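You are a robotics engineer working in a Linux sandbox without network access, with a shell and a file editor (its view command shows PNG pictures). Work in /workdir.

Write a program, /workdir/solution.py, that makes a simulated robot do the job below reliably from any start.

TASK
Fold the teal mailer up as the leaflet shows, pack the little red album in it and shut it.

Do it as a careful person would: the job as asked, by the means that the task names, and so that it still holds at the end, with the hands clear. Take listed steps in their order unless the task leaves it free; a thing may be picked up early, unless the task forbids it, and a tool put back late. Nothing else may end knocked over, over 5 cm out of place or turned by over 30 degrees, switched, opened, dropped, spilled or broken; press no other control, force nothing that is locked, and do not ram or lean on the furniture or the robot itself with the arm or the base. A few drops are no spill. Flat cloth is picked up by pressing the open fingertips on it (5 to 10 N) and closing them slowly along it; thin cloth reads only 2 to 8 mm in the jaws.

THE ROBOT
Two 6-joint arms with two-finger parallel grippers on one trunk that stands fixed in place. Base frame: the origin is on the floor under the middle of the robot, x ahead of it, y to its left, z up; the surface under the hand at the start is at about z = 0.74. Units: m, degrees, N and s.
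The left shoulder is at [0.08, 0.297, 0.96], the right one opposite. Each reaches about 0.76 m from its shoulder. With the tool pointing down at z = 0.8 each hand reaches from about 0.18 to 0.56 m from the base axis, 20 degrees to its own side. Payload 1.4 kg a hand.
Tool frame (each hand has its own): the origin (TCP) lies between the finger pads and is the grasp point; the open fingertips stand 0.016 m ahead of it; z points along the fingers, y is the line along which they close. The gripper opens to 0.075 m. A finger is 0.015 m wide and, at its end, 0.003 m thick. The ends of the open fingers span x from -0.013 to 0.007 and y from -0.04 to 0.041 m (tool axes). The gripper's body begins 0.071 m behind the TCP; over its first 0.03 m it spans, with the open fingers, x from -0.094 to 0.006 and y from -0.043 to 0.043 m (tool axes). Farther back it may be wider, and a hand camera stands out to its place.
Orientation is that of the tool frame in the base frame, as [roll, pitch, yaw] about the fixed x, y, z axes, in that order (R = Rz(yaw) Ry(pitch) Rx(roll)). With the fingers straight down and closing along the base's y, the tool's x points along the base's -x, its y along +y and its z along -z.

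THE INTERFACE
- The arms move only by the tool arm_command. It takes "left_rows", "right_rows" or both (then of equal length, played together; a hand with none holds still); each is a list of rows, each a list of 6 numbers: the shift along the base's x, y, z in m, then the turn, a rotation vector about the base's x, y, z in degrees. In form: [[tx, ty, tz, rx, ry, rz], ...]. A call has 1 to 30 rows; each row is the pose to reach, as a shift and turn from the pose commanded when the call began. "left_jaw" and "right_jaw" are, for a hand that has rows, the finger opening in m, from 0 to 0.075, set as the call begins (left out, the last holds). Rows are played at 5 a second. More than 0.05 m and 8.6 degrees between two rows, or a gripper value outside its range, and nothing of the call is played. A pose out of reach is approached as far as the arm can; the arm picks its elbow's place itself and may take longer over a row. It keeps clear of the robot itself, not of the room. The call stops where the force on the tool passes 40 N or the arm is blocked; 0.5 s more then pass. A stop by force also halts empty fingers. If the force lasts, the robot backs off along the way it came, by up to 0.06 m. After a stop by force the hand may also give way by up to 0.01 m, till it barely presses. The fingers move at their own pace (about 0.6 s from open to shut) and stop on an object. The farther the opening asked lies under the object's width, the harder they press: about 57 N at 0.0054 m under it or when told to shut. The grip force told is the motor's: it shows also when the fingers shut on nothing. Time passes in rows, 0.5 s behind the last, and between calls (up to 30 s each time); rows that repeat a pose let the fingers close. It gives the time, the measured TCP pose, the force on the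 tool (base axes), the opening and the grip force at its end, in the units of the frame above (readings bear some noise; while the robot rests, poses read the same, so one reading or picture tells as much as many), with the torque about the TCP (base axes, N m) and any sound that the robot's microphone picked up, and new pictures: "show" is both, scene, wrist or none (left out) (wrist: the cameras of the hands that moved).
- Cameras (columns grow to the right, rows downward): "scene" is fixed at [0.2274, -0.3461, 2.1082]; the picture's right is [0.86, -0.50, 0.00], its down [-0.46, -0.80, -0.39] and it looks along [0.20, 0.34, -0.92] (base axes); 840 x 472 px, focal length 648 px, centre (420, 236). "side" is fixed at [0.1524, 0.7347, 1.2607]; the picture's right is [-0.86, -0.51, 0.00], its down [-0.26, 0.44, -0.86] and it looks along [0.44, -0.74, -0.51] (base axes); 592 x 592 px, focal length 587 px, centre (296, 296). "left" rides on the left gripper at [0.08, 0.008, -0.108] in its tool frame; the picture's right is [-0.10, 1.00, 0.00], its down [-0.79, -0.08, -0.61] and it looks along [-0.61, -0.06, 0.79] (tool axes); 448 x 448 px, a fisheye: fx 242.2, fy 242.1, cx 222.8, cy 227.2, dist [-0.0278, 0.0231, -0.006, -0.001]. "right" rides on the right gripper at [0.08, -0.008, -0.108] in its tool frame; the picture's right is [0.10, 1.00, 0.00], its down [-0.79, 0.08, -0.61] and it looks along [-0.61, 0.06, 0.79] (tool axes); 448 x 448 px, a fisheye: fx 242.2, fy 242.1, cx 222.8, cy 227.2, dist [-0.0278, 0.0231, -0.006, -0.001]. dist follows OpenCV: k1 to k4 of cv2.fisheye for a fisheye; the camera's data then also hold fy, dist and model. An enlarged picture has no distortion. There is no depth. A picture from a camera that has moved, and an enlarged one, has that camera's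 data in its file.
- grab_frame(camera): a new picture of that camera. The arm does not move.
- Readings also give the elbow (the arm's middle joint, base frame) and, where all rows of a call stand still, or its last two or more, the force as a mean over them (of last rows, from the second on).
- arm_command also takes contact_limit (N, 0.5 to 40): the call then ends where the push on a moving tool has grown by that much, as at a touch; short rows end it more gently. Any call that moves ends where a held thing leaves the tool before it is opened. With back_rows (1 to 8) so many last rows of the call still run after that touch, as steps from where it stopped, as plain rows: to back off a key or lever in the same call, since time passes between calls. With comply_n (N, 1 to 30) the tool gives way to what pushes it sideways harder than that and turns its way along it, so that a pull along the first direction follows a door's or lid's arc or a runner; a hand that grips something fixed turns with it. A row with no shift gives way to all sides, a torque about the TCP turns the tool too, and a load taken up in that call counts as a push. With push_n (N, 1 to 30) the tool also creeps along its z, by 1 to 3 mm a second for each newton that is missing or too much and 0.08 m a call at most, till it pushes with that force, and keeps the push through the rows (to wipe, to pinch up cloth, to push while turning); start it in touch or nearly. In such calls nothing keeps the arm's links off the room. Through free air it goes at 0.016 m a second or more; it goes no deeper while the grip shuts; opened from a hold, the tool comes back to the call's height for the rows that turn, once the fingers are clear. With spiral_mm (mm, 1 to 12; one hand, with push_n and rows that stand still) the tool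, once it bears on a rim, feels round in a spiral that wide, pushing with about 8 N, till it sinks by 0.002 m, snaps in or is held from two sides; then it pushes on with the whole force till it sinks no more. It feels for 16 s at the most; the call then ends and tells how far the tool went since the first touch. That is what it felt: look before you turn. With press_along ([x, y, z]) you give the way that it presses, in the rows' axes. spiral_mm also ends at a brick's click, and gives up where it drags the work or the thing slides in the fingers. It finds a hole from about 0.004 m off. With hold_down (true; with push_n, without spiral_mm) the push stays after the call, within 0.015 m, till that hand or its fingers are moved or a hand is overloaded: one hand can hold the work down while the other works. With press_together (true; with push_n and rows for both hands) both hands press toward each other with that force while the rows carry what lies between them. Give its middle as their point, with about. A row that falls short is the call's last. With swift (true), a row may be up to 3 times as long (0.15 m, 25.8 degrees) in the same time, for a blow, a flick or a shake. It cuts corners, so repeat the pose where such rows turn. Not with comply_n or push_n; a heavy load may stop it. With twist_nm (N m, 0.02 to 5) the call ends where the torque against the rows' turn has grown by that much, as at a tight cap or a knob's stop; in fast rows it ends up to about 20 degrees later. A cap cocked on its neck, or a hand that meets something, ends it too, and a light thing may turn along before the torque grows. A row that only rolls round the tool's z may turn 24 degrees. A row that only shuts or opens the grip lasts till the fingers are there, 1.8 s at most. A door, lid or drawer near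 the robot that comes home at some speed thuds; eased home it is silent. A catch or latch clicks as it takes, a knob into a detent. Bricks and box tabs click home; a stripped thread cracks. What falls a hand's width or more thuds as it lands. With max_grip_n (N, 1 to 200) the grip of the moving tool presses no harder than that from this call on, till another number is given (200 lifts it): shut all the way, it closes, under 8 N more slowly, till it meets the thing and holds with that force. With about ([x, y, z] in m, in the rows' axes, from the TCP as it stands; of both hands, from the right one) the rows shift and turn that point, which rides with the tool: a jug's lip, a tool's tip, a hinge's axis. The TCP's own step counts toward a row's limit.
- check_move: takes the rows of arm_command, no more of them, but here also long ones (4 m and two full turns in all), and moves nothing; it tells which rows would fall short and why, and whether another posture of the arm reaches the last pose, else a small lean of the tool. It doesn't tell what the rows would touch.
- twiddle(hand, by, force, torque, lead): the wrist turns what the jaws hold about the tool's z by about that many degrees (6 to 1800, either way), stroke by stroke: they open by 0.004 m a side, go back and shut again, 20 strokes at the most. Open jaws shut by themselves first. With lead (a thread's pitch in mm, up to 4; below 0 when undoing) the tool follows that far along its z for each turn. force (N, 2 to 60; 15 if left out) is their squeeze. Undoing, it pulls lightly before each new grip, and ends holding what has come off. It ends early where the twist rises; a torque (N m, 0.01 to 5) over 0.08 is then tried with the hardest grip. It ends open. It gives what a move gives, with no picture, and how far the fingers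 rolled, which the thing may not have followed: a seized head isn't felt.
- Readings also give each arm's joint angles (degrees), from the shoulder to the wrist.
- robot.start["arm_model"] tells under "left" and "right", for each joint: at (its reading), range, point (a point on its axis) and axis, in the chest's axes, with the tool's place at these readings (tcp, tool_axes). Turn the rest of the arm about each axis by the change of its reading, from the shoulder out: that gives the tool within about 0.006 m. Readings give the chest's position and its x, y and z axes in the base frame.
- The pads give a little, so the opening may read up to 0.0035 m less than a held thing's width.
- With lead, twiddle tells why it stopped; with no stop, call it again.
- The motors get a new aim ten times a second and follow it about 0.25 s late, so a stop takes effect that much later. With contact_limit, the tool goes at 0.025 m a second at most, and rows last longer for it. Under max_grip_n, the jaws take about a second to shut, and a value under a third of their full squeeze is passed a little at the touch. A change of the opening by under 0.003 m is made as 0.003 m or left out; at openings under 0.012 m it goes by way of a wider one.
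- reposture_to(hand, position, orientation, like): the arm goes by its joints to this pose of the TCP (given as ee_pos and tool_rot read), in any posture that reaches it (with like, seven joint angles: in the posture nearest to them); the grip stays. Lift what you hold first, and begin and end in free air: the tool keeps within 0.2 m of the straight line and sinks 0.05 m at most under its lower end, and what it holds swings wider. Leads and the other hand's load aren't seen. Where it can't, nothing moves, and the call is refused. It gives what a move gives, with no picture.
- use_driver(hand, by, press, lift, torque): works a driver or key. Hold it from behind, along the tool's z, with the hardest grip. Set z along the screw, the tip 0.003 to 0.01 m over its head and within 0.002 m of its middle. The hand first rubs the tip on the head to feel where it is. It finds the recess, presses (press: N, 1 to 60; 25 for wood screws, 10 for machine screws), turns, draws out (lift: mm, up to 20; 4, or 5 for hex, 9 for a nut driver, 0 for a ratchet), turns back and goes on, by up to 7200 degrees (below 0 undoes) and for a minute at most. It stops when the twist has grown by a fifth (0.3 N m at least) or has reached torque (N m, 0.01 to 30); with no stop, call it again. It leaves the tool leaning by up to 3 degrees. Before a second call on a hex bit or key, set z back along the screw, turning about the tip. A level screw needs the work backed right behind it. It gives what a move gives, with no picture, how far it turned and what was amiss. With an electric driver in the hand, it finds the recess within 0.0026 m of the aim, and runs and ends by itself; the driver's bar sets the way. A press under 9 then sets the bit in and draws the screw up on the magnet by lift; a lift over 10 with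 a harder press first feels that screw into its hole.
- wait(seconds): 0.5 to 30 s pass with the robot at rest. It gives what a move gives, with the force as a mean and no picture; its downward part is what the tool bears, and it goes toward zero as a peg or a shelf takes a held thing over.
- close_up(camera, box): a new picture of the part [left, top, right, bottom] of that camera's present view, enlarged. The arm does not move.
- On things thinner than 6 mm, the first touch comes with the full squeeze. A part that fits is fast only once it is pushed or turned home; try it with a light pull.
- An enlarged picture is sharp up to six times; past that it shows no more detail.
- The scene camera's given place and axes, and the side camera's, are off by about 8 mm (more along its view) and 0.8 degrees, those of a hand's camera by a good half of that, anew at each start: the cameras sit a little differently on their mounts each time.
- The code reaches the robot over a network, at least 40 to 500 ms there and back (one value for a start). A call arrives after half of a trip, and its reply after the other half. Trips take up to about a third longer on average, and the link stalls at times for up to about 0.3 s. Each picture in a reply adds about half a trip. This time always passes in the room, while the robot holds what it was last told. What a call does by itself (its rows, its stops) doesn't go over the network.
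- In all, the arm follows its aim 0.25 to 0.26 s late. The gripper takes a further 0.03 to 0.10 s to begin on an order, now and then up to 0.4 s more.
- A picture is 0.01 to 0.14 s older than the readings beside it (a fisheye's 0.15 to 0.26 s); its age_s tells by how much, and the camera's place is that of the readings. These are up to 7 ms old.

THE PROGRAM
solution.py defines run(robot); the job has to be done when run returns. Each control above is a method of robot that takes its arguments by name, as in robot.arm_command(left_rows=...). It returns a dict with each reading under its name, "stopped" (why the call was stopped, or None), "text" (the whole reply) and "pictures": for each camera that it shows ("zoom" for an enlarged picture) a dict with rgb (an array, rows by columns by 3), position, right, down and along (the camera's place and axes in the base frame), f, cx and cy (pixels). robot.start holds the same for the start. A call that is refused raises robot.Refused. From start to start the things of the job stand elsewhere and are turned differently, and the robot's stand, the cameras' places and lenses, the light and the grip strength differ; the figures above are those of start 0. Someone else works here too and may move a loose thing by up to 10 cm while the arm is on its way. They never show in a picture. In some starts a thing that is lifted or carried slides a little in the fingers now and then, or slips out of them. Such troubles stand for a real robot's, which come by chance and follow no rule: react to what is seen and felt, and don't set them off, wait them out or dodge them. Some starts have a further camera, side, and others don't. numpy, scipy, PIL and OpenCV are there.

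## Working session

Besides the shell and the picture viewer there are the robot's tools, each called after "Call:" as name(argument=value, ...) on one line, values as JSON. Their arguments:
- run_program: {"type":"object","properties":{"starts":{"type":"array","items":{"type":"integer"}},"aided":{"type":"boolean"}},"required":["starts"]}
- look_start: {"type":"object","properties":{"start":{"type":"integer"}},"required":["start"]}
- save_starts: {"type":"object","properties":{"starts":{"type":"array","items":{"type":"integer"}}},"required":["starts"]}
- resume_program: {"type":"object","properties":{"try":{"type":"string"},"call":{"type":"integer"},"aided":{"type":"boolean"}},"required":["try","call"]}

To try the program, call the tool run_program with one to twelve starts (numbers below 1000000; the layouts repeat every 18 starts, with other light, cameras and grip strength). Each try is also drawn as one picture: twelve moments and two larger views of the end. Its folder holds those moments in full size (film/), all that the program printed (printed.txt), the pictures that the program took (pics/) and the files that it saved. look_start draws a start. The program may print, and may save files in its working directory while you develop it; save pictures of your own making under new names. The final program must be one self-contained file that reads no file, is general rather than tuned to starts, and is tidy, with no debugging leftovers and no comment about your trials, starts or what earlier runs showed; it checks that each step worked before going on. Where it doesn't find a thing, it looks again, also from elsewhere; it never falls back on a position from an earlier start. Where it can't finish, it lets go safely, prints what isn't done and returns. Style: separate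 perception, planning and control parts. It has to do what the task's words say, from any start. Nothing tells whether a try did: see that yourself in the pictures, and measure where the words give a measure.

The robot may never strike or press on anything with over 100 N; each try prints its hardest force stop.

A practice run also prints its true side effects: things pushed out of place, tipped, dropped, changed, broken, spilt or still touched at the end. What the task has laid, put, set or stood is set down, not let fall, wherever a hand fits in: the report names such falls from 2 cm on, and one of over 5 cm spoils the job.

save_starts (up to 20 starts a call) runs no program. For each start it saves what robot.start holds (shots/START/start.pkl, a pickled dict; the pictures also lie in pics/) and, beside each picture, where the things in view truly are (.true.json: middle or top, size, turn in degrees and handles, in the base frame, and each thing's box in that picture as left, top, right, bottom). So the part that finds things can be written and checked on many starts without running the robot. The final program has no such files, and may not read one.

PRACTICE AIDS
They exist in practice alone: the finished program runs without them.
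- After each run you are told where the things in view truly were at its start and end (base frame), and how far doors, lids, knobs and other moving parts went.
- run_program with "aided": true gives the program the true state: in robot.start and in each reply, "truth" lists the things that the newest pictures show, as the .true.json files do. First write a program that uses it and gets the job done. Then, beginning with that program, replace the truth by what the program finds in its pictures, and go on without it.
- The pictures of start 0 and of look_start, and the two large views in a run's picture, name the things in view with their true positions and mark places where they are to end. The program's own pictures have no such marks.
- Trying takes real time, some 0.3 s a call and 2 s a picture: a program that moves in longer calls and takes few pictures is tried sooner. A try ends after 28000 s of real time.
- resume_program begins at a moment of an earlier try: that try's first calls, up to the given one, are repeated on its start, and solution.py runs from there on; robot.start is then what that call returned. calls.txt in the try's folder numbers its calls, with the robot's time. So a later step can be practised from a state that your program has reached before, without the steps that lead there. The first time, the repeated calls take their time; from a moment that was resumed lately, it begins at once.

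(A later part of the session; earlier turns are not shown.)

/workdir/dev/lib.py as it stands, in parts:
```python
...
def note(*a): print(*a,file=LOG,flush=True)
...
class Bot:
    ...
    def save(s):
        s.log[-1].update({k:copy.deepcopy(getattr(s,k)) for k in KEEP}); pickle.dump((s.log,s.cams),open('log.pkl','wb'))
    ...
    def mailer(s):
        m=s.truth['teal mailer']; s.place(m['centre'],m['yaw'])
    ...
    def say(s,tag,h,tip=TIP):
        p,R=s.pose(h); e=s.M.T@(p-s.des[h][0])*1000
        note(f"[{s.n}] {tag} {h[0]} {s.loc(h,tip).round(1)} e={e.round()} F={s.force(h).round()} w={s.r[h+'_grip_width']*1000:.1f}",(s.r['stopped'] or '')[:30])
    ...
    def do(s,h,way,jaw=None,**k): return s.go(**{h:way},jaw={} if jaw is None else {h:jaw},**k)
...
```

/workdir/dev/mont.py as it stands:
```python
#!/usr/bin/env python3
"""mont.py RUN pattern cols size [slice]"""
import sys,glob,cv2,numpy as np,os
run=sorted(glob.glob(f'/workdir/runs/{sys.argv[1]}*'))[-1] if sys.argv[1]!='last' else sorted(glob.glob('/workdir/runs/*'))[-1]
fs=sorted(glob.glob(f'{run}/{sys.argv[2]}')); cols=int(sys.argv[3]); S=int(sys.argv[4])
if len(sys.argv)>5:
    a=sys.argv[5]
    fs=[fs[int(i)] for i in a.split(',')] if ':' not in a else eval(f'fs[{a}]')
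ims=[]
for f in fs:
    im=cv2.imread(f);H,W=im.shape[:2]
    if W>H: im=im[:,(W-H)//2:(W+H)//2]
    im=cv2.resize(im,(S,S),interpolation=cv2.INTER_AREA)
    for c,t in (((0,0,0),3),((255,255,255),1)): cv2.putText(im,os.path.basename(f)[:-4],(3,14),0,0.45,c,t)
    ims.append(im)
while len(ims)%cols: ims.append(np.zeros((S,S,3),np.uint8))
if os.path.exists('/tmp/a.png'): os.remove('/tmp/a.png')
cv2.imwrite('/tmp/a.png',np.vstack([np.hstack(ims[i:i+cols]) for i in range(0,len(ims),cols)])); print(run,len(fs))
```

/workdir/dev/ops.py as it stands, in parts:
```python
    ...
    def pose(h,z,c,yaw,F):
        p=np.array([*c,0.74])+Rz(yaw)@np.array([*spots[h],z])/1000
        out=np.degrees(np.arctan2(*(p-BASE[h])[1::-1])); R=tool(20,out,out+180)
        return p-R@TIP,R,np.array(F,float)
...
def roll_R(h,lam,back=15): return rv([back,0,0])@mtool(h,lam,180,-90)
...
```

```bash
cd /workdir; cat dev/lib.py; echo -----; cat dev/box.py; echo ----; cat dev/plan.py; cat dev/show.sh; cat dev/dry.py
```

```text
import numpy as np, pickle, copy
from kin import *
import box
np.set_printoptions(precision=4,suppress=True,linewidth=200)
HANDS=('left','right'); SIDE=dict(left=-1,right=1); OTHER=dict(left='right',right='left')
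PLAY=np.array([0.25,1.3,0.85,0.55,0.42,0.45])
KP=np.array([80,80,80,10,10,10.])
TIP=np.array([-0.002,0,0.0155])
LOG=open('notes.txt','a')
def note(*a): print(*a,file=LOG,flush=True)
def tool(lean,toward,xdir):
    """fingers down, leaning by `lean` deg so that they point toward azimuth `toward`; tool x along azimuth xdir before leaning"""
    d=Rz(toward)[:,0]; return rv(np.cross(d,[0,0,1.])*lean)@frame([0,0,-1],Rz(xdir)[:,0])
def mtool(h,lean,toward,xdir):
    """as tool for the right hand, mirrored for the left"""
    return tool(lean,toward,xdir) if h=='right' else tool(lean,180-toward,180-xdir)
ab=lambda k:''.join(w[0] for w in k.split())
KEEP=('cmd','des','ff','truth','c','yaw','M','shape','jaw','mem')
class Bot:
    def __init__(s,robot,state=None):
        s.robot=robot; s.r=robot.start; s.truth={}; s.log=[]; s.n=0; s.shape={}; s.mem={}; s.quiet=False
        s.cams={k:{a:b for a,b in v.items() if a!='rgb'}|{'size':v['rgb'].shape[:2]} for k,v in robot.start.get('pictures',{}).items()}
        s.cmd={h:s.pose(h) for h in HANDS}; s.des=dict(s.cmd); s.ff={h:np.zeros(3) for h in HANDS}; s.jaw={h:0.075 for h in HANDS}
        s.take(s.r)
        if state:
            L,s.cams=pickle.load(open(f'/workdir/runs/{state[0]}/log.pkl','rb'))
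            s.log=L=[e for e in L if e['n']<=state[1]]; s.n=state[1]
            for k in KEEP: setattr(s,k,copy.deepcopy(L[-1][k]))
            s.r=[x for x in L if 'left_ee_pos' in x['r']][-1]['r']
        else: s.mailer()
    def take(s,r):
        if 'left_ee_pos' in r: s.r=r
        for t in r.get('truth',[]) or []:
            s.truth[t['name'].replace('teal mailer ','')]=dict(t,n=s.n)
        return r
    def call(s,name,**k):
        s.n+=1
        r=s.take(getattr(s.robot,name)(**k))
        if r.get('stopped') and name=='arm_command':
            for h in HANDS:
                s.cmd[h]=s.pose(h); s.des[h]=s.pose(h); s.ff[h]=np.zeros(3)
        s.log.append(dict(n=s.n,name=name,r={a:b for a,b in r.items() if a not in('pictures','truth')})); s.save()
        return r
    def save(s):
        s.log[-1].update({k:copy.deepcopy(getattr(s,k)) for k in KEEP}); pickle.dump((s.log,s.cams),open('log.pkl','wb'))
    def mark(s,name): s.save(); note(f'=== {name} at call {s.n}')
    def pose(s,h): return np.array(s.r[h+'_ee_pos']),rpy(s.r[h+'_tool_rot'])
    def force(s,h): return s.M.T@np.array(s.r[h+'_contact_force'])
    def mailer(s):
        m=s.truth['teal mailer']; s.place(m['centre'],m['yaw'])
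    def place(s,c,yaw): s.c=np.array([*c[:2],0.74]); s.yaw=yaw; s.M=Rz(yaw)
    def P(s,x,y,z,R=None,tip=TIP,F=(0,0,0)):
        """pose with the fingertip at mailer coordinates (mm), R in mailer axes"""
        R=s.M@R; return s.c+s.M@np.array([x,y,z])/1000-R@tip,R,s.M@np.array(F,float)
    def loc(s,h,tip=TIP):
        p,R=s.pose(h); return s.M.T@(p+R@tip-s.c)*1000
    def say(s,tag,h,tip=TIP):
        p,R=s.pose(h); e=s.M.T@(p-s.des[h][0])*1000
        note(f"[{s.n}] {tag} {h[0]} {s.loc(h,tip).round(1)} e={e.round()} F={s.force(h).round()} w={s.r[h+'_grip_width']*1000:.1f}",(s.r['stopped'] or '')[:30])
    def go(s,left=None,right=None,step=0.025,turn=6,hold=2,jaw={},ramp=0,**k):
        """waypoints (p,R) or (p,R,F): F is the force to exert (base axes) at the fingertip"""
        full=lambda w:(w[0],w[1],np.asarray(w[2],float) if len(w)>2 else np.zeros(3))
        paths={h:[full(x) for x in (w if isinstance(w,list) else [w])] for h,w in (('left',left),('right',right)) if w is not None}
        for h in jaw: paths.setdefault(h,[(*s.des[h],s.ff[h])]); s.jaw[h]=jaw[h]
        n=max(len(w) for w in paths.values()); rows={h:[] for h in paths}; cur={h:(*s.des[h],s.ff[h]) for h in paths}
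        for i in range(n):
            tg={h:w[min(i,len(w)-1)] for h,w in paths.items()}
            m=max(1,int(np.ceil(max(max(np.linalg.norm(tg[h][0]-cur[h][0])/step,np.linalg.norm(logR(tg[h][1]@cur[h][1].T))/turn,np.linalg.norm(tg[h][2]-cur[h][2])/3.0) for h in paths)-1e-6)))
            for h in paths:
                v=logR(tg[h][1]@cur[h][1].T)
                rows[h]+=[(cur[h][0]+(tg[h][0]-cur[h][0])*j/m,rv(v*j/m)@cur[h][1],cur[h][2]+(tg[h][2]-cur[h][2])*j/m) for j in range(1,m+1)]
            cur=tg
        cmds={}
        for h in paths:
            rows[h]+=[rows[h][-1]]*(hold+3*bool(ramp))
            q0=ik(h,*s.des[h]); cmds[h]=[]; sg=np.array(s.mem.get('sg'+h,np.zeros(6))); last=s.cmd[h]
            for p,R,F in rows[h]:
                q=ik(h,p,R)
                if margin(h,p,R)<0: raise RuntimeError(f'reach {h} after call {s.n}: {(s.M.T@(p-s.c)*1000).round()} q={q}')
                d=q-q0; sg=np.where(np.abs(d)>0.02,np.sign(d),sg)
                _,_,pts,axs=fk(h,q); tau=np.cross(axs,p+R@s.mem.get('at'+h,TIP)-pts)@F
                c=fk(h,q+PLAY*sg+np.degrees(tau/KP))[:2]
                dp=c[0]-last[0]; dv=logR(c[1]@last[1].T)
                c=(last[0]+dp*min(1,0.049/(np.linalg.norm(dp)+1e-9)),rv(dv*min(1,8.4/(np.linalg.norm(dv)+1e-9)))@last[1])
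                cmds[h].append(c); last=c; q0=q
            s.mem['sg'+h]=sg
            if ramp:
                (p0,R0),(p1,R1)=s.cmd[h],cmds[h][-1]; v=logR(R1@R0.T)
                cmds[h]=[(p0+(p1-p0)*t,rv(v*t)@R0) for t in np.linspace(0,1,ramp+1)[1:]]+[cmds[h][-1]]*hold; rows[h]=[rows[h][-1]]*len(cmds[h])
        N=len(next(iter(rows.values()))); show=k.pop('show',None)
        for a in range(0,N,30):
            kw=dict(k)
            for h in paths:
                p0,R0=s.cmd[h]; kw[h+'_rows']=[[float(x) for x in np.r_[p-p0,logR(R@R0.T)]] for p,R in cmds[h][a:a+30]]
                if h in jaw: kw[h+'_jaw']=jaw[h]
                s.cmd[h]=cmds[h][a:a+30][-1]; s.des[h]=rows[h][a:a+30][-1][:2]; s.ff[h]=rows[h][a:a+30][-1][2]
            s.plan={h:rows[h][a:a+30] for h in paths}
            if show and a+30>=N: kw['show']=show
            r=s.call('arm_command',**kw)
            extra=[l for l in r['text'].split('\n') if l and not any(l.startswith(x) for x in ('time','left_','right_','chest','left joints allow','right joints allow','stops so far'))]
            if extra: note('   !',s.n,extra)
            if r['stopped']: break
        return r
    def do(s,h,way,jaw=None,**k): return s.go(**{h:way},jaw={} if jaw is None else {h:jaw},**k)
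    def zoom(s,cam,P,half):
        c=s.cams[cam]; P=s.c+s.M@np.array(P)/1000; half/=1000
        d=P-c['position']; z=d@c['along']; u=c['cx']+c['f']*(d@c['right'])/z; v=c['cy']+c['f']*(d@c['down'])/z
        w=c['f']*half/z; H,W=c['size']
        return s.call('close_up',camera=cam,box=[int(max(0,u-w)),int(max(0,v-w)),int(min(W,u+w)),int(min(H,v+w))])
    def angles(s,since=None):
        m=s.truth['teal mailer']; since=s.n if since is None else since
        note('      ',' '.join(f"{ab(k)}={v['now']:.0f}" for k,v in sorted(s.truth.items()) if 'now' in v and v['n']>=since and abs(v['now'])>1.4), (s.M.T@(m['centre']-s.c)*1000).round() if m['n']>=since else '-',round(m['yaw']-s.yaw),m['tilt'])
    def look(s,P=(0,30,20),half=170,cams=('side','scene')):
        n=s.n+1
        for c in cams: s.zoom(c,P,half)
        s.angles(n)
    def wrist(s,h,half=70,c=(223,195)):
        s.call('close_up',camera=h,box=[c[0]-half,c[1]-half,c[0]+half,c[1]+half]); s.angles()
-----
import numpy as np, cv2
from kin import *
def _arc(cx,cy,r,a0,a1,n=5): return [(cx+r*np.cos(t),cy+r*np.sin(t)) for t in np.radians(np.linspace(a0,a1,n))]
PANELS={'base':(None,None,None,[(-93.2,-59),(93.2,-59),(93.2,59),(-93.2,59)]),
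 'fw':('base',(0,-59),(0,-1),[(-90,-59),(-90,-111.3)]+_arc(0,-111.3,10,180,0,7)+[(90,-111.3),(90,-59)]),
 'bw':('base',(0,59),(0,1),[(-90,59),(90,59),(90,112.3),(-90,112.3)]),
 'l':('bw',(0,112.3),(0,1),[(-82,112.3),(82,112.3),(82,226.7),(-82,226.7)]),
 'tf':('l',(0,226.7),(0,1),[(-77.5,226.7),(77.5,226.7)]+_arc(57.5,253,20,0,90)+_arc(-57.5,253,20,90,180))}
for n,s in (('r',1),('l',-1)):
    m=lambda pts,t=1:[(s*x,t*y) for x,y in pts]
    ear=[(89.9,61.5),(141,61.5),(145,65),(145,93),(120,108),(89.9,109.5)]
    PANELS[n+'fe']=('fw',(s*89.9,0),(s,0),m(ear,-1)); PANELS[n+'be']=('bw',(s*89.9,0),(s,0),m(ear))
    PANELS[n+'lw']=('l',(s*82,0),(s,0),m([(82,115),(95,119.5),(110,135),(126,165),(126,204),(82,219)]))
    PANELS[n+'ow']=('base',(s*93.2,0),(s,0),m([(93.2,-59.5),(146.4,-59.5),(146.4,59.5),(93.2,59.5)]))
    PANELS[n+'wt']=(n+'ow',(s*146.4,0),(s,0),m([(146.4,-56.3),(153.1,-56.3),(153.1,56.3),(146.4,56.3)]))
    PANELS[n+'iw']=(n+'wt',(s*153.1,0),(s,0),m([(153.1,-56),(204.5,-53),(204.5,-40),(207.7,-39),(207.7,-23),(204.5,-22),(204.5,22),(207.7,23),(207.7,39),(204.5,40),(204.5,53),(153.1,56)]))
def frames(ang):
    T={'base':(np.eye(3),np.zeros(3))}
    for k,(par,pt,out,_) in PANELS.items():
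        if par is None: continue
        Rp,tp=T[par]; o=np.array([*pt,1.5]); R=rv(np.cross([*out,0],[0,0,1.])*ang.get(k,0)); T[k]=(Rp@R,tp+Rp@(o-R@o))
    return T
def at(ang,k,p): R,t=frames(ang)[k]; return R@np.array(p,float)+t
_G={}
for k,v in PANELS.items():
    poly=np.array(v[3],'f4'); lo,hi=poly.min(0),poly.max(0)
    g=[(x,y,1.5) for x in np.arange(lo[0],hi[0],5) for y in np.arange(lo[1],hi[1],5) if cv2.pointPolygonTest(poly,(float(x),float(y)),False)>=0]
    for a,b in zip(poly,np.roll(poly,-1,0)): g+=[(*(a+(b-a)*t),1.5) for t in np.linspace(0,1,int(np.linalg.norm(b-a)/5)+2)]
    _G[k]=np.array(g)
def cloud(ang): T=frames(ang); return {k:_G[k]@T[k][0].T+T[k][1] for k in PANELS}
----
import sys; sys.path.insert(0,"/workdir/dev")
import os; os.makedirs('/tmp/dry',exist_ok=True); os.chdir('/tmp/dry')
from ops import *
from geom import *
class B(Bot):
    def __init__(s,c=WORK[0],yaw=WORK[1]): s.place(c,yaw)
def pts(h,w,jaw=0): return hand_points(h,w[0],w[1],jaw)
def mg(h,w): return margin(h,w[0],w[1])
def card_gap(b,P,w,shape,skip=(),deep=-0.02):
    L=(P-w[0])@w[1]; T=cKDTree((P[L[:,2]<deep]-b.c)@b.M*1000)
    d={k:T.query(v,distance_upper_bound=60)[0].min() for k,v in box.cloud(shape).items() if k not in skip}; k=min(d,key=d.get); return round(min(d[k],60)),k
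def low(P,w): L=(P-w[0])@w[1]; return (P[L[:,2]<-0.015][:,2].min()-0.74)*1000
def score(b,h,w,shape,other=None,jaw=0,skip=(),deep=-0.01,detail=False):
    m=mg(h,w)
    if m<0: return (-99,) if detail else -99
    P=pts(h,w,jaw); cg=card_gap(b,P,w,shape,skip,deep); lo=low(P,w); pg=platform_gap(P[:-300])*1000
    og=gap(P,other)*1000-12 if other is not None else 99
    v=min(cg[0],lo,pg,og,m*2)
    return (round(v),cg,round(lo),round(pg),round(og),round(m)) if detail else v
def search(b,h,tipf,shape,other=None,leans=range(0,81,10),tows=range(-180,180,15),xds=range(-180,180,30),top=4,into=None,**k):
    out=[]
    for l in leans:
        for t in (tows if l else [0]):
            for x in xds:
                w=tipf(tool(l,t,x))
                if (into is None or tool(l,t,x)[:,2]@into>0.1) and mg(h,w)>2: out.append((score(b,h,w,shape,other,**k),l,t,x))
    out.sort(reverse=True)
    for o in out[:top]: print('   ',o[1:],score(b,h,tipf(tool(*o[1:])),shape,other,detail=True,**k))
    return out
#!/bin/bash
cat $(ls -d /workdir/runs/* | tail -1)/notes.txt | cut -c1-220 | tail -${N:-70}; [ -n "$1" ] && /workdir/dev/mont.py last 'pics/*zoom.png' "$@"; true
#!/usr/bin/env python3
import sys,os,pickle,json,glob,numpy as np
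os.makedirs('/tmp/dry',exist_ok=True); os.chdir('/tmp/dry')
if os.path.exists('notes.txt'): os.remove('notes.txt')
sys.path.insert(0,'/workdir'); sys.path.insert(0,'/workdir/dev')
import lib,box; from lib import *; from geom import *
st=sys.argv[1]
class Fake:
    class Refused(Exception): pass
    dry=True
    def __init__(s):
        s.start=pickle.load(open(f'/workdir/shots/{st}/start.pkl','rb'))
        s.start['truth']=[t for f in glob.glob(f'/workdir/shots/{st}/pics/*.true.json') for t in json.load(open(f))['things']]
    def rep(s):
        b=BOT[0]; r=dict(b.r,stopped=None,text='',truth=[dict(b.truth['teal mailer'],centre=list(b.c),yaw=b.yaw)])
        for h in HANDS: r[h+'_ee_pos']=list(b.des[h][0]); r[h+'_tool_rot']=list(Rot.from_matrix(b.des[h][1]).as_euler('xyz',degrees=True))
        return r
    def arm_command(s,**k):
        b=BOT[0]; r=s.rep(); prev={h:b.pose(h) for h in HANDS}; worst=[9,9,99,9]; near={}
        for h in HANDS:
            if h+'_jaw' in k: r[h+'_grip_width']=k[h+'_jaw']
        n=len(k.get('left_rows') or k.get('right_rows'))
        for i in sorted(set(list(range(0,n,2))+[n-1])):
            P={}; shape=b.shape(b) if callable(b.shape) else b.shape
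            for h in HANDS:
                p,R=prev[h]
                if h+'_rows' in k: p,R=b.plan[h][i][:2]
                P[h]=hand_points(h,p,R,r[h+'_grip_width']); worst[1]=min(worst[1],platform_gap(P[h][:-300])); worst[2]=min(worst[2],margin(h,p,R))
                L=(P[h]-p)@R; worst[3]=min(worst[3],P[h][L[:,2]<-0.015][:,2].min()-0.74)
                if i==n-1 or not b.mem.get('moving'):
                    T=cKDTree((P[h][L[:,2]<-0.025]-b.c)@b.M*1000)
                    for name,pts in box.cloud(shape).items():
                        d=T.query(pts,distance_upper_bound=7)[0].min()
                        if d<7: near[h[0]+':'+name]=round(min(d,near.get(h[0]+':'+name,9)))
            worst[0]=min(worst[0],gap(P['left'],P['right']))
        out=[f'{t} {v:.0f}' for t,v,lim in (('hands',worst[0]*1000,15),('platform',worst[1]*1000,15),('joint',worst[2],6),('table',worst[3]*1000,6)) if v<lim]
        if out or near: print(f'call {b.n}:',*out,near or '')
        return r
    def __getattr__(s,n): return lambda **k:s.rep()
BOT=[]; init=Bot.__init__
def ini(s,*a,**k): BOT.append(s); init(s,*a,**k)
Bot.__init__=ini
import solution
try: solution.run(Fake()); print('dry ok',BOT[0].n,'calls')
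except RuntimeError as e: print('FAIL',e)
```

```bash
cd /workdir; N=60 dev/show.sh 8 200 1:; ls runs | tail -5; ls runs/043*; cat runs/043*/printed.txt | tail -20
```

```text
[118] nudge l [-110.6   54.9  102.4] e=[-3. -3. -2.] F=[-0.  3. -1.] w=0.0 
       bw=92 fw=83 lbe=86 lfe=81 llw=4 lwt=15 l=2 rfe=-12 [0. 0. 7.] 0 5
       bw=81 fw=78 lbe=86 lfe=81 llw=2 lwt=15 rfe=-12 [0. 0. 2.] 0 0
=== ears at call 121
       bw=81 fw=80 lbe=86 lfe=81 liw=7 llw=2 low=22 lwt=27 rfe=-12 [-1.  4.  4.] 0 2
       bw=81 fw=86 lbe=86 lfe=81 liw=7 llw=2 low=23 lwt=27 rfe=-12 [-1.  0.  2.] 0 0
       bw=81 fw=86 lbe=86 lfe=87 liw=6 llw=2 low=74 lwt=26 rfe=-12 [0. 0. 1.] 0 0
       bw=80 fw=86 lbe=88 lfe=88 liw=5 llw=2 low=83 lwt=22 rfe=-12 [0. 0. 1.] 0 0
=== flap raised at call 134
[135] over l [-72.7 -13.7  45.3] e=[ 3. -1. -1.] F=[-1. -2.  3.] w=52.0 
       bw=82 fw=86 lbe=94 lfe=90 liw=14 llw=2 low=90 lwt=73 rfe=-12 [0. 0. 1.] 0 0
[138] down l [-75.5 -13.9  31.7] e=[ 1. -0. -1.] F=[-2. -2.  3.] w=45.1 
       bw=83 fw=86 lbe=95 lfe=90 liw=33 llw=2 low=90 lwt=83 rfe=-12 [0. 1. 1.] 0 0
[141] down l [-80.9 -13.5  25.3] e=[-0.  1.  0.] F=[-2. -1.  3.] w=33.1 
       bw=86 fw=86 lbe=90 lfe=90 liw=44 llw=2 low=90 lwt=95 rfe=-12 [0. 1. 1.] 0 0
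=== straddle at call 143
   ! 144 ['stopped in row 3 (left hand): the held thing left the tool; the commanded pose is now the measured one']
       bw=86 fw=86 lbe=89 lfe=89 liw=63 low=89 lwt=97 rfe=-12 [0. 1. 1.] 0 0
[147] squeeze l [-88.  -13.6  25.1] e=[2. 2. 5.] F=[-3. -1. 11.] w=17.9 
       bw=85 fw=86 lbe=89 lfe=89 liw=70 low=89 lwt=92 rfe=-12 [0. 1. 1.] 0 0
=== squeeze at call 149
       bw=85 fw=86 lbe=89 lfe=89 liw=61 low=88 lwt=90 rfe=-12 [0. 1. 1.] 0 0
/workdir/runs/043_start14 20
039_start14
040_start14
041_start14
042_start14
043_start14
calls.txt
film
film.png
log.pkl
notes.txt
pics
printed.txt
solution.py
```

View /tmp/a.png

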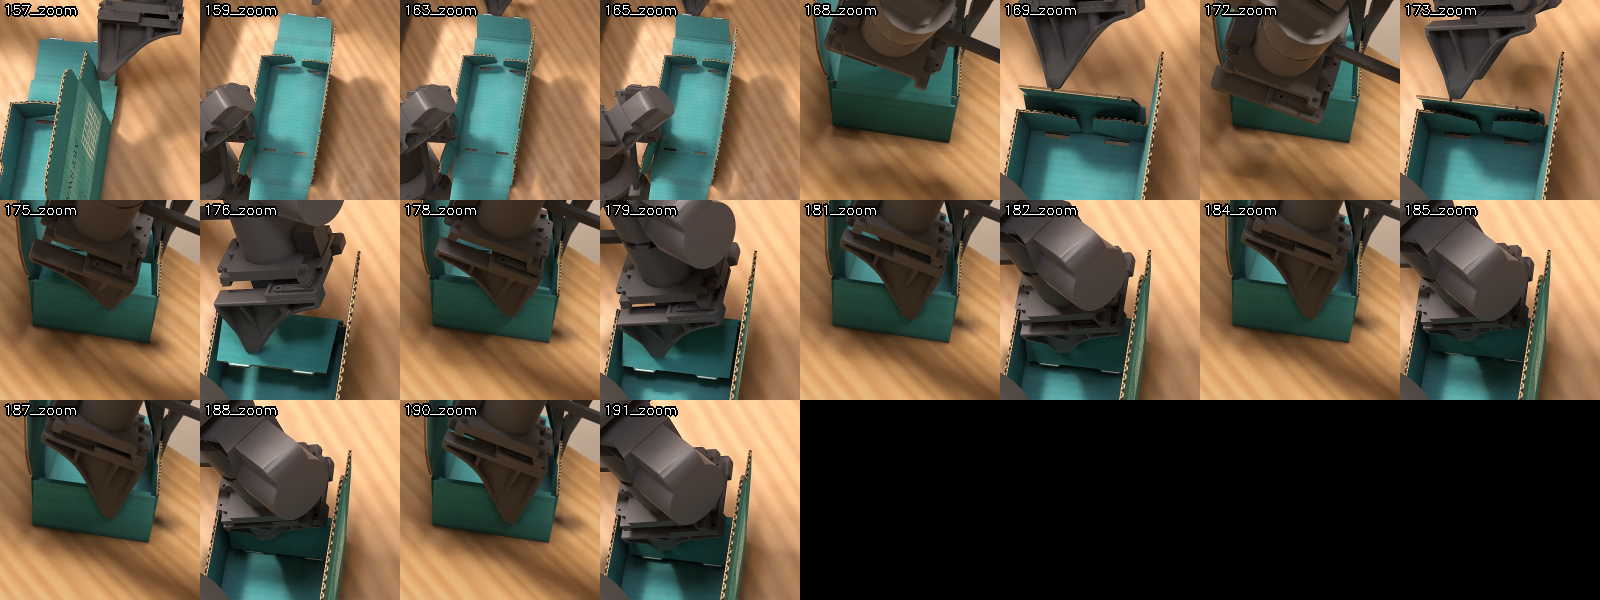

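```bash
cd /workdir; python3 -c "
from PIL import Image
a=[Image.open(f'runs/043_start14/pics/{n}_zoom.png').convert('RGB').resize((520,520)) for n in (182,188,187)]
o=Image.new('RGB',(1560,520))
for i,x in enumerate(a): o.paste(x,(520*i,0))
o.save('/tmp/a.png')"; tail -12 runs/043_start14/calls.txt | cut -c1-300; python3 - <<'E'
import pickle
L,c=pickle.load(open('/workdir/runs/043_start14/log.pkl','rb'))
for e in L:
    if e['n'] in (144,147,150): print(e['r']['text'])
E
```

```text
141 405.0 s arm_command
142 405.2 s close_up
143 405.4 s close_up
144 407.0 s arm_command
145 407.2 s close_up
146 407.4 s close_up
147 409.8 s arm_command
148 410.2 s close_up
149 410.4 s close_up
150 412.2 s arm_command
151 412.3 s close_up
152 412.6 s close_up
time: 407.0
left_ee_pos: [0.3442, 0.1269, 0.7798]
left_tool_rot: [-179.0, 14.7, -175.4]
left_contact_force: [-0.7, 0.4, 0.6]
left_torque: [-0.23, -0.07, -0.03]
left_grip_width: 0.0196
left_gripper_force: 11.3
left_joint angles: [30.9, 25.4, 0.0, 122.1, 19.9, 97.7, 34.5]
left_elbow: [0.1739, 0.2319, 1.1981]
right_ee_pos: [0.3146, -0.0174, 0.7775]
right_tool_rot: [-178.6, 35.6, -84.6]
right_contact_force: [-0.2, -1.0, 2.8]
right_torque: [-0.17, -0.01, -0.07]
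right_grip_width: 0.0023
right_gripper_force: 51.6
right_joint angles: [40.8, 27.4, 0.0, 124.8, 4.1, 62.6, -48.3]
right_elbow: [0.1668, -0.2079, 1.1941]
left joints allow a turn about the tool's z of: [160.0, -80.0]
chest position: [-0.0, -0.0, 0.9599]
chest axes: [[1.0, 0.0, 0.0001], [0.0, 1.0, 0.0], [-0.0001, 0.0, 1.0]]
stopped in row 3 (left hand): the held thing left the tool; the commanded pose is now the measured one
time: 409.8
left_ee_pos: [0.3439, 0.1273, 0.7796]
left_tool_rot: [-179.1, 14.7, -175.4]
left_contact_force: [-0.8, 3.0, 11.4]
left_mean force: [-0.03, 3.54, 11.01]
left_torque: [-0.73, -0.09, -0.11]
left_grip_width: 0.0179
left_gripper_force: 50.0
left_joint angles: [30.9, 25.4, 0.0, 122.2, 19.8, 97.7, 34.6]
left_elbow: [0.174, 0.232, 1.199]
right_ee_pos: [0.3146, -0.0175, 0.7776]
right_tool_rot: [-178.6, 35.6, -84.6]
right_contact_force: [0.1, -1.3, 1.0]
right_mean force: [0.3, -0.53, -0.55]
right_torque: [0.14, 0.01, -0.05]
right_grip_width: 0.0023
right_gripper_force: 52.2
right_joint angles: [40.8, 27.4, 0.0, 124.8, 4.1, 62.6, -48.3]
right_elbow: [0.1668, -0.2079, 1.1941]
left joints allow a turn about the tool's z of: [160.0, -80.0]
chest position: [-0.0, -0.0, 0.9599]
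chest axes: [[1.0, 0.0, 0.0002], [0.0, 1.0, -0.0001], [-0.0002, 0.0001, 1.0]]
time: 412.2
left_ee_pos: [0.3431, 0.124, 0.7751]
left_tool_rot: [-178.8, 15.1, -175.2]
left_contact_force: [1.8, -0.3, 1.9]
left_mean force: [0.35, 0.2, 3.45]
left_torque: [-0.04, 0.01, -0.05]
left_grip_width: 0.0299
left_gripper_force: 0.1
left_joint angles: [31.4, 25.9, 0.0, 122.8, 18.3, 97.9, 35.2]
left_elbow: [0.176, 0.2289, 1.197]
right_ee_pos: [0.3146, -0.0174, 0.7776]
right_tool_rot: [-178.6, 35.6, -84.6]
right_contact_force: [0.1, -0.9, 0.4]
right_mean force: [-0.54, -0.36, 1.51]
right_torque: [0.02, 0.0, -0.08]
right_grip_width: 0.0023
right_gripper_force: 51.9
right_joint angles: [40.8, 27.4, 0.0, 124.8, 4.1, 62.6, -48.2]
right_elbow: [0.1668, -0.2079, 1.1941]
left joints allow a turn about the tool's z of: [160.0, -80.0]
chest position: [0.0001, -0.0, 0.9599]
chest axes: [[1.0, 0.0, 0.0], [0.0, 1.0, 0.0], [0.0, 0.0, 1.0]]
```

View /tmp/a.png

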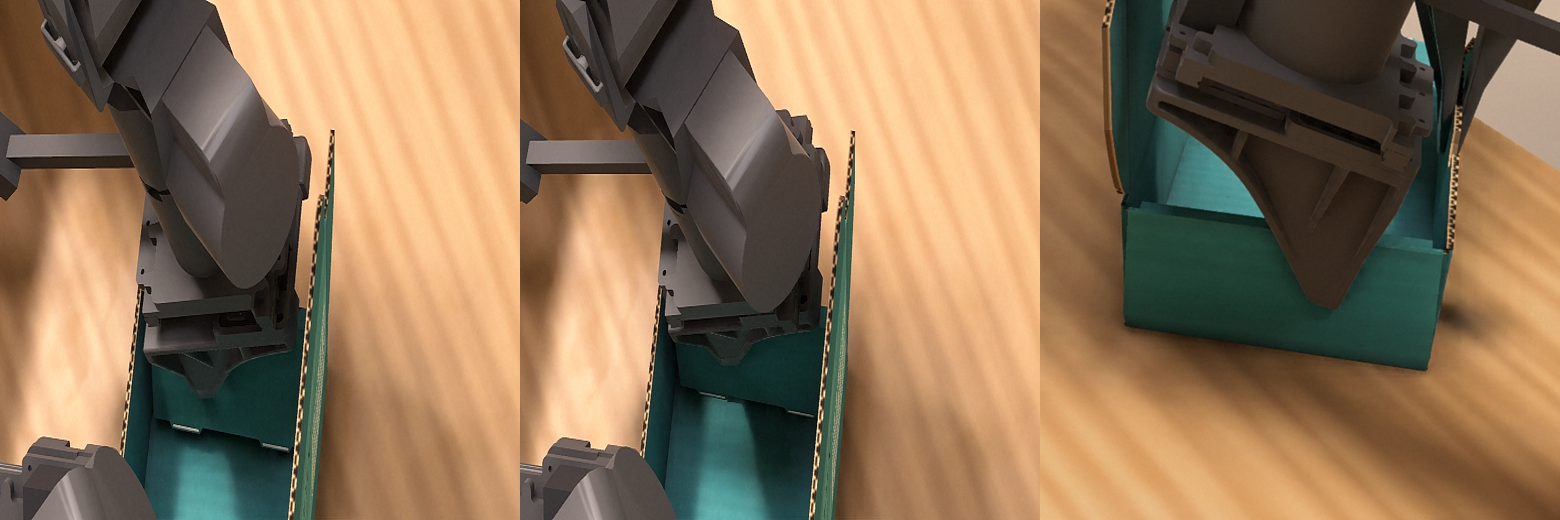

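```bash
cd /workdir; python3 - <<'E'
import pickle
L,c=pickle.load(open('/workdir/runs/043_start14/log.pkl','rb'))
t=[e for e in L if e['n']==149][0]['truth']
for k,v in t.items(): print(k,{a:b for a,b in v.items() if a not in('name','box')})
E
python3 -c "
from PIL import Image
a=[Image.open(f'/workdir/runs/043_start14/pics/{n}_zoom.png').convert('RGB') for n in (182,185,188)]
print(a[0].size)
o=Image.new('RGB',(1560,520))
for i,x in enumerate(a):
    w,h=x.size; o.paste(x.crop((int(w*.25),int(h*.6),int(w*.65),h)).resize((520,520),Image.LANCZOS),(520*i,0))
o.save('/tmp/a.png')"
```

```text
teal mailer {'centre': [0.372, 0.041, 0.741], 'size': [0.186, 0.118, 0.003], 'yaw': -85.0, 'tilt': 0, 'foot_top_z': [0.74, 0.743], 'n': 149}
little red album {'centre': [0.632, -0.148, 0.751], 'size': [0.056, 0.09, 0.022], 'yaw': -163.0, 'tilt': 0, 'foot_top_z': [0.74, 0.762], 'n': 149}
inside {'top': [0.376, 0.041, 0.743], 'size': [0.142, 0.091], 'yaw': -85.0, 'n': 149}
left front ear {'centre': [0.329, 0.128, 0.769], 'handles': [[0.35, 0.13, 0.766]], 'moves': 'turns', 'axis': [0.07, 0.01, -1.0], 'pivot': [0.303, 0.125, 0.769], 'now': 89.4, 'shut_open': [90.0, 0.0], 'n': 149}
front wall {'centre': [0.311, 0.035, 0.768], 'moves': 'turns', 'axis': [-0.09, 1.0, 0.0], 'pivot': [0.313, 0.036, 0.741], 'now': 85.7, 'shut_open': [90.0, 0.0], 'n': 149}
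left outer wall {'centre': [0.364, 0.134, 0.768], 'moves': 'turns', 'axis': [1.0, 0.09, 0.0], 'pivot': [0.364, 0.134, 0.741], 'now': 88.8, 'shut_open': [90.0, 0.0], 'n': 149}
left wall top {'centre': [0.364, 0.131, 0.794], 'moves': 'turns', 'axis': [1.0, 0.09, 0.0], 'pivot': [0.364, 0.135, 0.794], 'now': 92.3, 'shut_open': [90.0, 0.0], 'n': 149}
left inner wall {'centre': [0.365, 0.119, 0.77], 'handles': [[0.366, 0.113, 0.753]], 'moves': 'turns', 'axis': [1.0, 0.09, 0.0], 'pivot': [0.364, 0.128, 0.794], 'now': 69.6, 'shut_open': [90.0, 0.0], 'n': 149}
right front ear {'centre': [0.316, -0.08, 0.766], 'handles': [[0.313, -0.101, 0.762]], 'moves': 'turns', 'axis': [-0.07, -0.01, 1.0], 'pivot': [0.319, -0.054, 0.769], 'now': -12.0, 'shut_open': [90.0, 0.0], 'n': 149}
left back ear {'centre': [0.399, 0.134, 0.769], 'handles': [[0.378, 0.132, 0.766]], 'moves': 'turns', 'axis': [0.08, 0.01, 1.0], 'pivot': [0.425, 0.135, 0.769], 'now': 89.4, 'shut_open': [90.0, 0.0], 'n': 149}
back wall {'centre': [0.433, 0.046, 0.768], 'moves': 'turns', 'axis': [0.09, -1.0, 0.0], 'pivot': [0.431, 0.046, 0.741], 'now': 85.4, 'shut_open': [90.0, 0.0], 'n': 149}
right outer wall {'centre': [0.382, -0.079, 0.742], 'moves': 'turns', 'axis': [-1.0, -0.09, 0.0], 'pivot': [0.38, -0.052, 0.741], 'now': 0.9, 'shut_open': [90.0, 0.0], 'n': 149}
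right wall top {'centre': [0.385, -0.109, 0.742], 'moves': 'turns', 'axis': [-1.0, -0.09, 0.0], 'pivot': [0.384, -0.105, 0.742], 'now': 1.3, 'shut_open': [90.0, 0.0], 'n': 149}
right back ear {'centre': [0.443, -0.07, 0.767], 'handles': [[0.445, -0.09, 0.763]], 'moves': 'turns', 'axis': [-0.08, -0.01, -1.0], 'pivot': [0.44, -0.044, 0.769], 'now': -0.8, 'shut_open': [90.0, 0.0], 'n': 149}
right inner wall {'centre': [0.387, -0.137, 0.744], 'handles': [[0.388, -0.155, 0.745]], 'moves': 'turns', 'axis': [-1.0, -0.09, 0.0], 'pivot': [0.385, -0.111, 0.743], 'now': 0.5, 'shut_open': [90.0, 0.0], 'n': 134}
left lid wing {'centre': [0.429, 0.147, 0.853], 'handles': [[0.428, 0.164, 0.866]], 'moves': 'turns', 'axis': [0.06, 0.01, 1.0], 'pivot': [0.431, 0.128, 0.85], 'now': 1.4, 'shut_open': [90.0, 0.0], 'n': 149}
lid {'centre': [0.438, 0.046, 0.852], 'moves': 'turns', 'axis': [0.09, -1.0, 0.0], 'pivot': [0.435, 0.046, 0.794], 'now': 0.9, 'shut_open': [90.0, 0.0], 'n': 149}
right lid wing {'centre': [0.452, -0.072, 0.855], 'handles': [[0.455, -0.09, 0.866]], 'moves': 'turns', 'axis': [-0.14, 0.1, -0.99], 'pivot': [0.45, -0.053, 0.854], 'now': 1.0, 'shut_open': [90.0, 0.0], 'n': 122}
tuck flap {'centre': [0.5, 0.051, 0.917], 'handles': [[0.506, 0.051, 0.931]], 'moves': 'turns', 'axis': [0.09, -1.0, 0.0], 'pivot': [0.491, 0.05, 0.896], 'now': 0.6, 'shut_open': [90.0, 0.0], 'n': 117}
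(840, 472)
```

View /tmp/a.png

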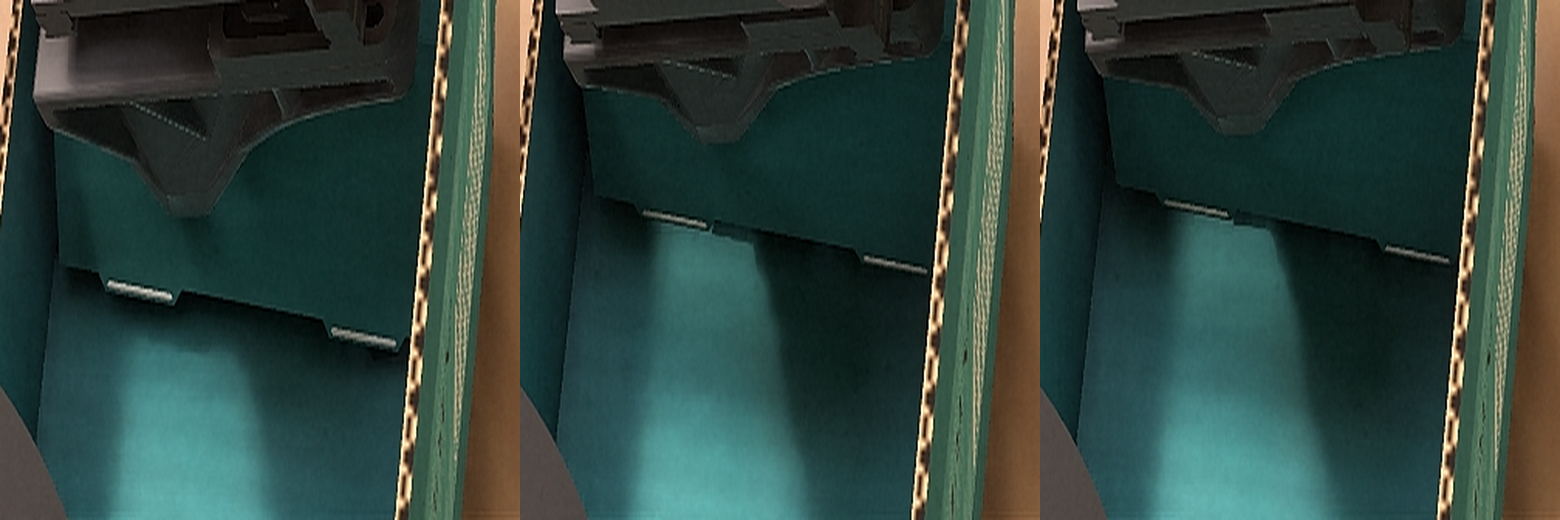

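```bash
cd /workdir; cat > solution.py <<'E'
import sys; sys.path.insert(0,'/workdir/dev')
from ops import *
def run(robot):
    b=Bot(robot,('043_start14',143)); b.mailer(); h='left'; k=-1; Y=-15
    b.shape=dict(bw=85,fw=85,lbe=85,lfe=85)
    look=lambda:b.look((k*75,0,5),50,('scene',))
    def P(d,z,lam,F=(0,0)): return b.P(k*d,Y,z,roll_R(h,lam),F=(k*F[0],0,F[1]))
    look()
    b.do(h,P(82,17,0),jaw=0.028,ramp=3,max_grip_n=15); b.say('a',h); look()
    b.do(h,P(84,17,0),jaw=0.0,ramp=3,hold=6); b.say('b',h); look()
    b.do(h,P(86,20,0,(0,3)),hold=3); b.say('c',h); look()
    b.do(h,P(86,20,10,(0,3)),hold=3); b.say('d',h); look()
    b.do(h,P(88,20,18,(0,3)),hold=3); b.say('e',h); look()
    b.do(h,P(88,20,18,(0,3)),jaw=0.0,hold=5,max_grip_n=200); b.say('f',h); look()
    b.do(h,P(90,20,0),hold=5); b.say('g',h); look()
    b.do(h,P(85,20,0),jaw=0.035,hold=3); look()
E
dev/dry.py 14
```

```text
call 145: {'l:lfe': 4, 'r:fw': 1}
call 147: {'l:lfe': 2, 'r:fw': 1}
call 149: {'l:lfe': 5, 'r:fw': 1}
call 151: {'l:lfe': 4, 'r:fw': 1}
call 153: {'l:lfe': 5, 'r:fw': 1}
call 155: {'l:lfe': 6, 'r:fw': 1}
call 157: {'l:lfe': 5, 'r:fw': 1}
call 159: {'r:fw': 1}
dry ok 160 calls
```

Call:
resume_program(try="043_start14", call=143, aided=true)

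```text
start 14: the program ran to its end; ended at 422 s after 17 calls; force stops 0; side effects: swap box front is still touched; swap box left inner is still touched; picture: runs/044_start14/film.png
truly, at the start (base frame, m): teal mailer middle [0.43, 0.047, 0.741], turned -79.0 degrees; little red album middle [0.632, -0.148, 0.751], turned -163.0 degrees; teal mailer inside top [0.434, 0.048, 0.743], turned -79.0 degrees; teal mailer left front ear middle [0.326, 0.145, 0.741], turned to -0.0 degrees (shut 90.0, open 0.0); teal mailer front wall middle [0.347, 0.031, 0.741], turned to 0.0 degrees (shut 90.0, open 0.0); teal mailer left outer wall middle [0.408, 0.165, 0.741], turned to -0.0 degrees (shut 90.0, open 0.0); teal mailer left wall top middle [0.402, 0.194, 0.741], turned to 0.0 degrees (shut 90.0, open 0.0); teal mailer left inner wall middle [0.397, 0.223, 0.741], turned to 0.0 degrees (shut 90.0, open 0.0); teal mailer right front ear middle [0.369, -0.083, 0.741], turned to -0.0 degrees (shut 90.0, open 0.0); teal mailer left back ear middle [0.491, 0.177, 0.741], turned to 0.0 degrees (shut 90.0, open 0.0); teal mailer back wall middle [0.515, 0.063, 0.741], turned to -0.0 degrees (shut 90.0, open 0.0); teal mailer right outer wall middle [0.453, -0.071, 0.741], turned to -0.0 degrees (shut 90.0, open 0.0); teal mailer right wall top middle [0.458, -0.1, 0.741], turned to 0.0 degrees (shut 90.0, open 0.0); teal mailer right back ear middle [0.535, -0.051, 0.741], turned to 0.0 degrees (shut 90.0, open 0.0); teal mailer right inner wall middle [0.464, -0.129, 0.741], turned to 0.0 degrees (shut 90.0, open 0.0); teal mailer left lid wing middle [0.579, 0.178, 0.741], turned to 0.0 degrees (shut 90.0, open 0.0)
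truly, at the end (base frame, m): teal mailer middle [0.371, 0.043, 0.741], turned -85.0 degrees; little red album middle [0.632, -0.148, 0.751], turned -163.0 degrees; teal mailer inside top [0.375, 0.043, 0.743], turned -85.0 degrees; teal mailer left front ear middle [0.327, 0.129, 0.769], turned to 89.2 degrees (shut 90.0, open 0.0); teal mailer left inner wall middle [0.364, 0.116, 0.775], turned to 66.3 degrees (shut 90.0, open 0.0); teal mailer left outer wall middle [0.362, 0.137, 0.768], turned to 87.6 degrees (shut 90.0, open 0.0); teal mailer left wall top middle [0.362, 0.134, 0.795], turned to 80.1 degrees (shut 90.0, open 0.0); teal mailer front wall middle [0.31, 0.037, 0.768], turned to 85.5 degrees (shut 90.0, open 0.0); teal mailer left back ear middle [0.398, 0.136, 0.769], turned to 89.1 degrees (shut 90.0, open 0.0); teal mailer right front ear middle [0.316, -0.079, 0.766], turned to -12.0 degrees (shut 90.0, open 0.0); teal mailer right outer wall middle [0.382, -0.077, 0.742], turned to 0.9 degrees (shut 90.0, open 0.0); teal mailer back wall middle [0.433, 0.048, 0.768], turned to 83.8 degrees (shut 90.0, open 0.0); teal mailer left lid wing middle [0.431, 0.15, 0.853], turned to 1.4 degrees (shut 90.0, open 0.0); teal mailer right wall top middle [0.385, -0.107, 0.743], turned to 1.3 degrees (shut 90.0, open 0.0); teal mailer right back ear middle [0.444, -0.067, 0.767], turned to -0.8 degrees (shut 90.0, open 0.0); teal mailer lid middle [0.441, 0.049, 0.851], turned to 0.9 degrees (shut 90.0, open 0.0)
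truly, parts that move: teal mailer left front ear turns from 90 (shut) to 0 (open) degrees: -0 at the start, -0 to 90 on the way, 89.2 at the end; teal mailer front wall turns from 90 (shut) to 0 (open) degrees: 0 at the start, 0 to 86.2 on the way, 85.5 at the end; teal mailer left outer wall turns from 90 (shut) to 0 (open) degrees: -0 at the start, -0 to 90.5 on the way, 87.6 at the end; teal mailer left wall top turns from 90 (shut) to 0 (open) degrees: 0 at the start, 0 to 97.6 on the way, 80.1 at the end; teal mailer left inner wall turns from 90 (shut) to 0 (open) degrees: 0 at the start, 0 to 83.2 on the way, 66.3 at the end; teal mailer right front ear turns from 90 (shut) to 0 (open) degrees: -0 at the start, -12 to -0 on the way, -12 at the end; teal mailer left back ear turns from 90 (shut) to 0 (open) degrees: 0 at the start, 0 to 95.1 on the way, 89.1 at the end; teal mailer back wall turns from 90 (shut) to 0 (open) degrees: -0 at the start, -0 to 92.3 on the way, 83.8 at the end
```

```bash
cd /workdir; dev/show.sh 5 310 1:
```

```text
       bw=86 fw=86 lbe=90 lfe=90 liw=44 llw=2 low=90 lwt=95 rfe=-12 [0. 0. 1.] 0 0
[145] a l [-83.4 -13.7  19.4] e=[-1.  1.  2.] F=[-2. -1.  4.] w=28.1 
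       bw=86 fw=86 lbe=90 lfe=90 liw=54 low=90 lwt=98 rfe=-12 [0. 0. 1.] 0 0
[147] b l [-86.5 -13.3  19. ] e=[-3.  2.  2.] F=[ 0.  2. -0.] w=22.3 
       bw=86 fw=86 lbe=89 lfe=89 liw=63 low=89 lwt=97 rfe=-12 [0. 0. 1.] 0 0
[149] c l [-87.5 -13.   19.4] e=[-1.  2. -1.] F=[ 1.  1. -4.] w=21.6 
       bw=86 fw=86 lbe=89 lfe=89 liw=64 low=89 lwt=96 rfe=-12 [0. 0. 2.] 0 0
[151] d l [-89.4 -15.   20.7] e=[-3.  0.  1.] F=[ 1.  1. -3.] w=19.6 
       bw=86 fw=86 lbe=89 lfe=89 liw=71 low=89 lwt=91 rfe=-12 [-2. -2.  2.] 1 0
[153] e l [-89.5 -15.   21.2] e=[-1. -0.  1.] F=[ 1.  1. -3.] w=18.9 
       bw=86 fw=86 lbe=89 lfe=89 liw=78 low=89 lwt=86 rfe=-12 [-2. -1.  3.] 1 1
[155] f l [-89.7 -15.1  20.5] e=[-1. -0.  0.] F=[ 3.  2. -3.] w=18.2 
       bw=86 fw=86 lbe=89 lfe=89 liw=79 low=89 lwt=86 rfe=-12 [-2. -1.  2.] 1 1
[157] g l [-90.3 -16.1  24. ] e=[-1. -1.  4.] F=[-5. -2.  6.] w=16.3 
       bw=84 fw=86 lbe=89 lfe=90 liw=83 low=89 lwt=82 rfe=-12 [-2. -1.  1.] 0 0
       bw=84 fw=86 lbe=89 lfe=89 liw=66 low=88 lwt=80 rfe=-12 [-2. -1.  1.] 0 0
/workdir/runs/044_start14 9
```

View /tmp/a.png

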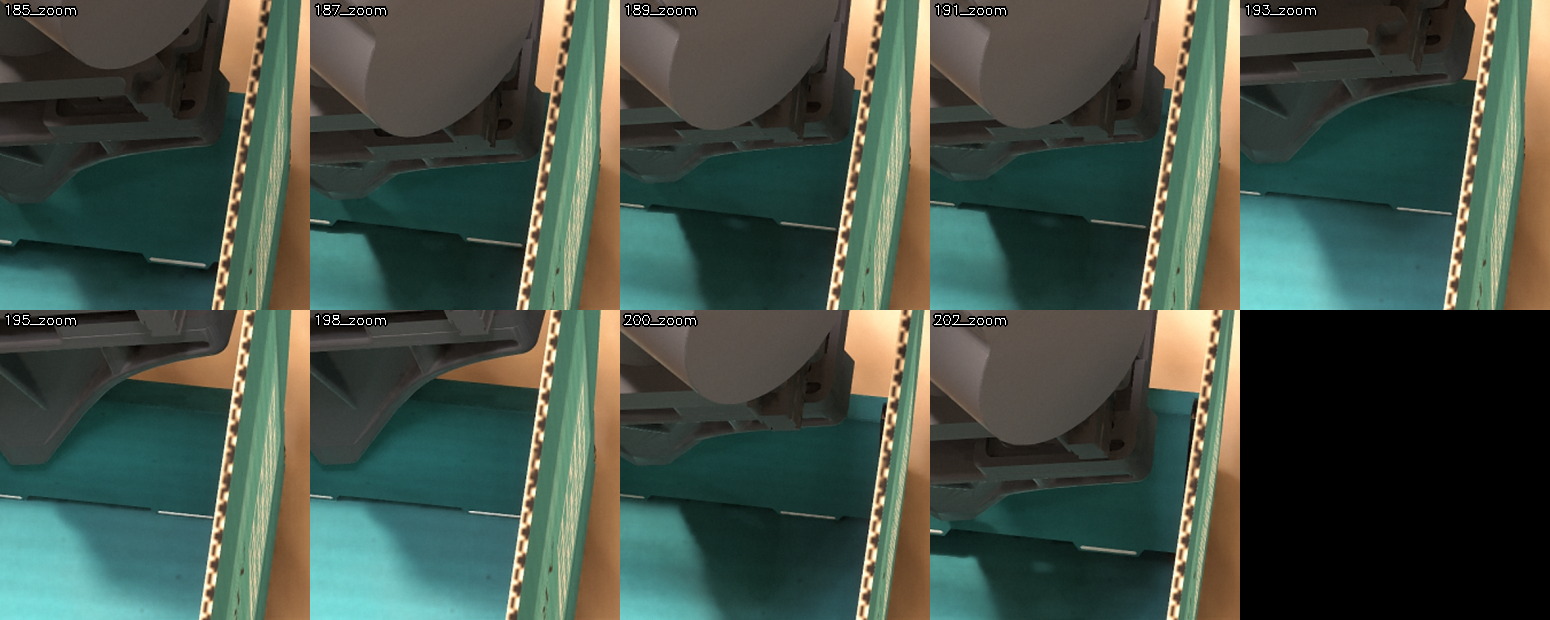

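```bash
cd /workdir; cat > solution.py <<'E'
import sys; sys.path.insert(0,'/workdir/dev')
from ops import *
def run(robot):
    b=Bot(robot,('043_start14',143)); b.mailer(); h='left'; k=-1; Y=-12
    b.shape=dict(bw=85,fw=85,lbe=85,lfe=85)
    def look(t):
        b.say(t,h); note('     gf',b.r[h+'_gripper_force'],'lam',np.degrees(np.arcsin((b.M.T@b.pose(h)[1][:,2])[0])).round(1),'T',(b.M.T@b.r[h+'_torque']).round(2)); b.look((k*75,0,15),70,('scene',))
    def P(d,z,lam,F=(0,0),bk=15): return b.P(k*d,Y,z,roll_R(h,lam,bk),F=(k*F[0],0,F[1]))
    b.do(h,P(76,16,0),jaw=0.042,ramp=3); b.do(h,P(76,7,-5),hold=3); look('deep')
    b.do(h,P(84,8,-5),jaw=0.0,ramp=3,hold=6); look('b')
    for lam in (8,20,8,-5,8,20,5):
        b.do(h,P(86,9,lam,(0,2)),hold=3,turn=4); look(f'lam{lam}')
    b.do(h,P(85,12,0),jaw=0.035,hold=3); look('open')
E
dev/dry.py 14
```

```text
call 144: {'l:lfe': 5, 'r:fw': 1}
call 145: {'l:lfe': 1, 'r:fw': 1}
call 147: {'l:lfe': 1, 'r:fw': 1}
call 149: {'l:lfe': 2, 'r:fw': 1}
call 151: {'l:lfe': 2, 'r:fw': 1}
call 153: {'l:lfe': 2, 'r:fw': 1}
call 155: {'l:lfe': 2, 'r:fw': 1}
call 157: {'l:lfe': 2, 'r:fw': 1}
call 159: {'l:lfe': 2, 'r:fw': 1}
call 161: {'l:lfe': 2, 'r:fw': 1}
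call 163: {'r:fw': 1}
dry ok 164 calls
```

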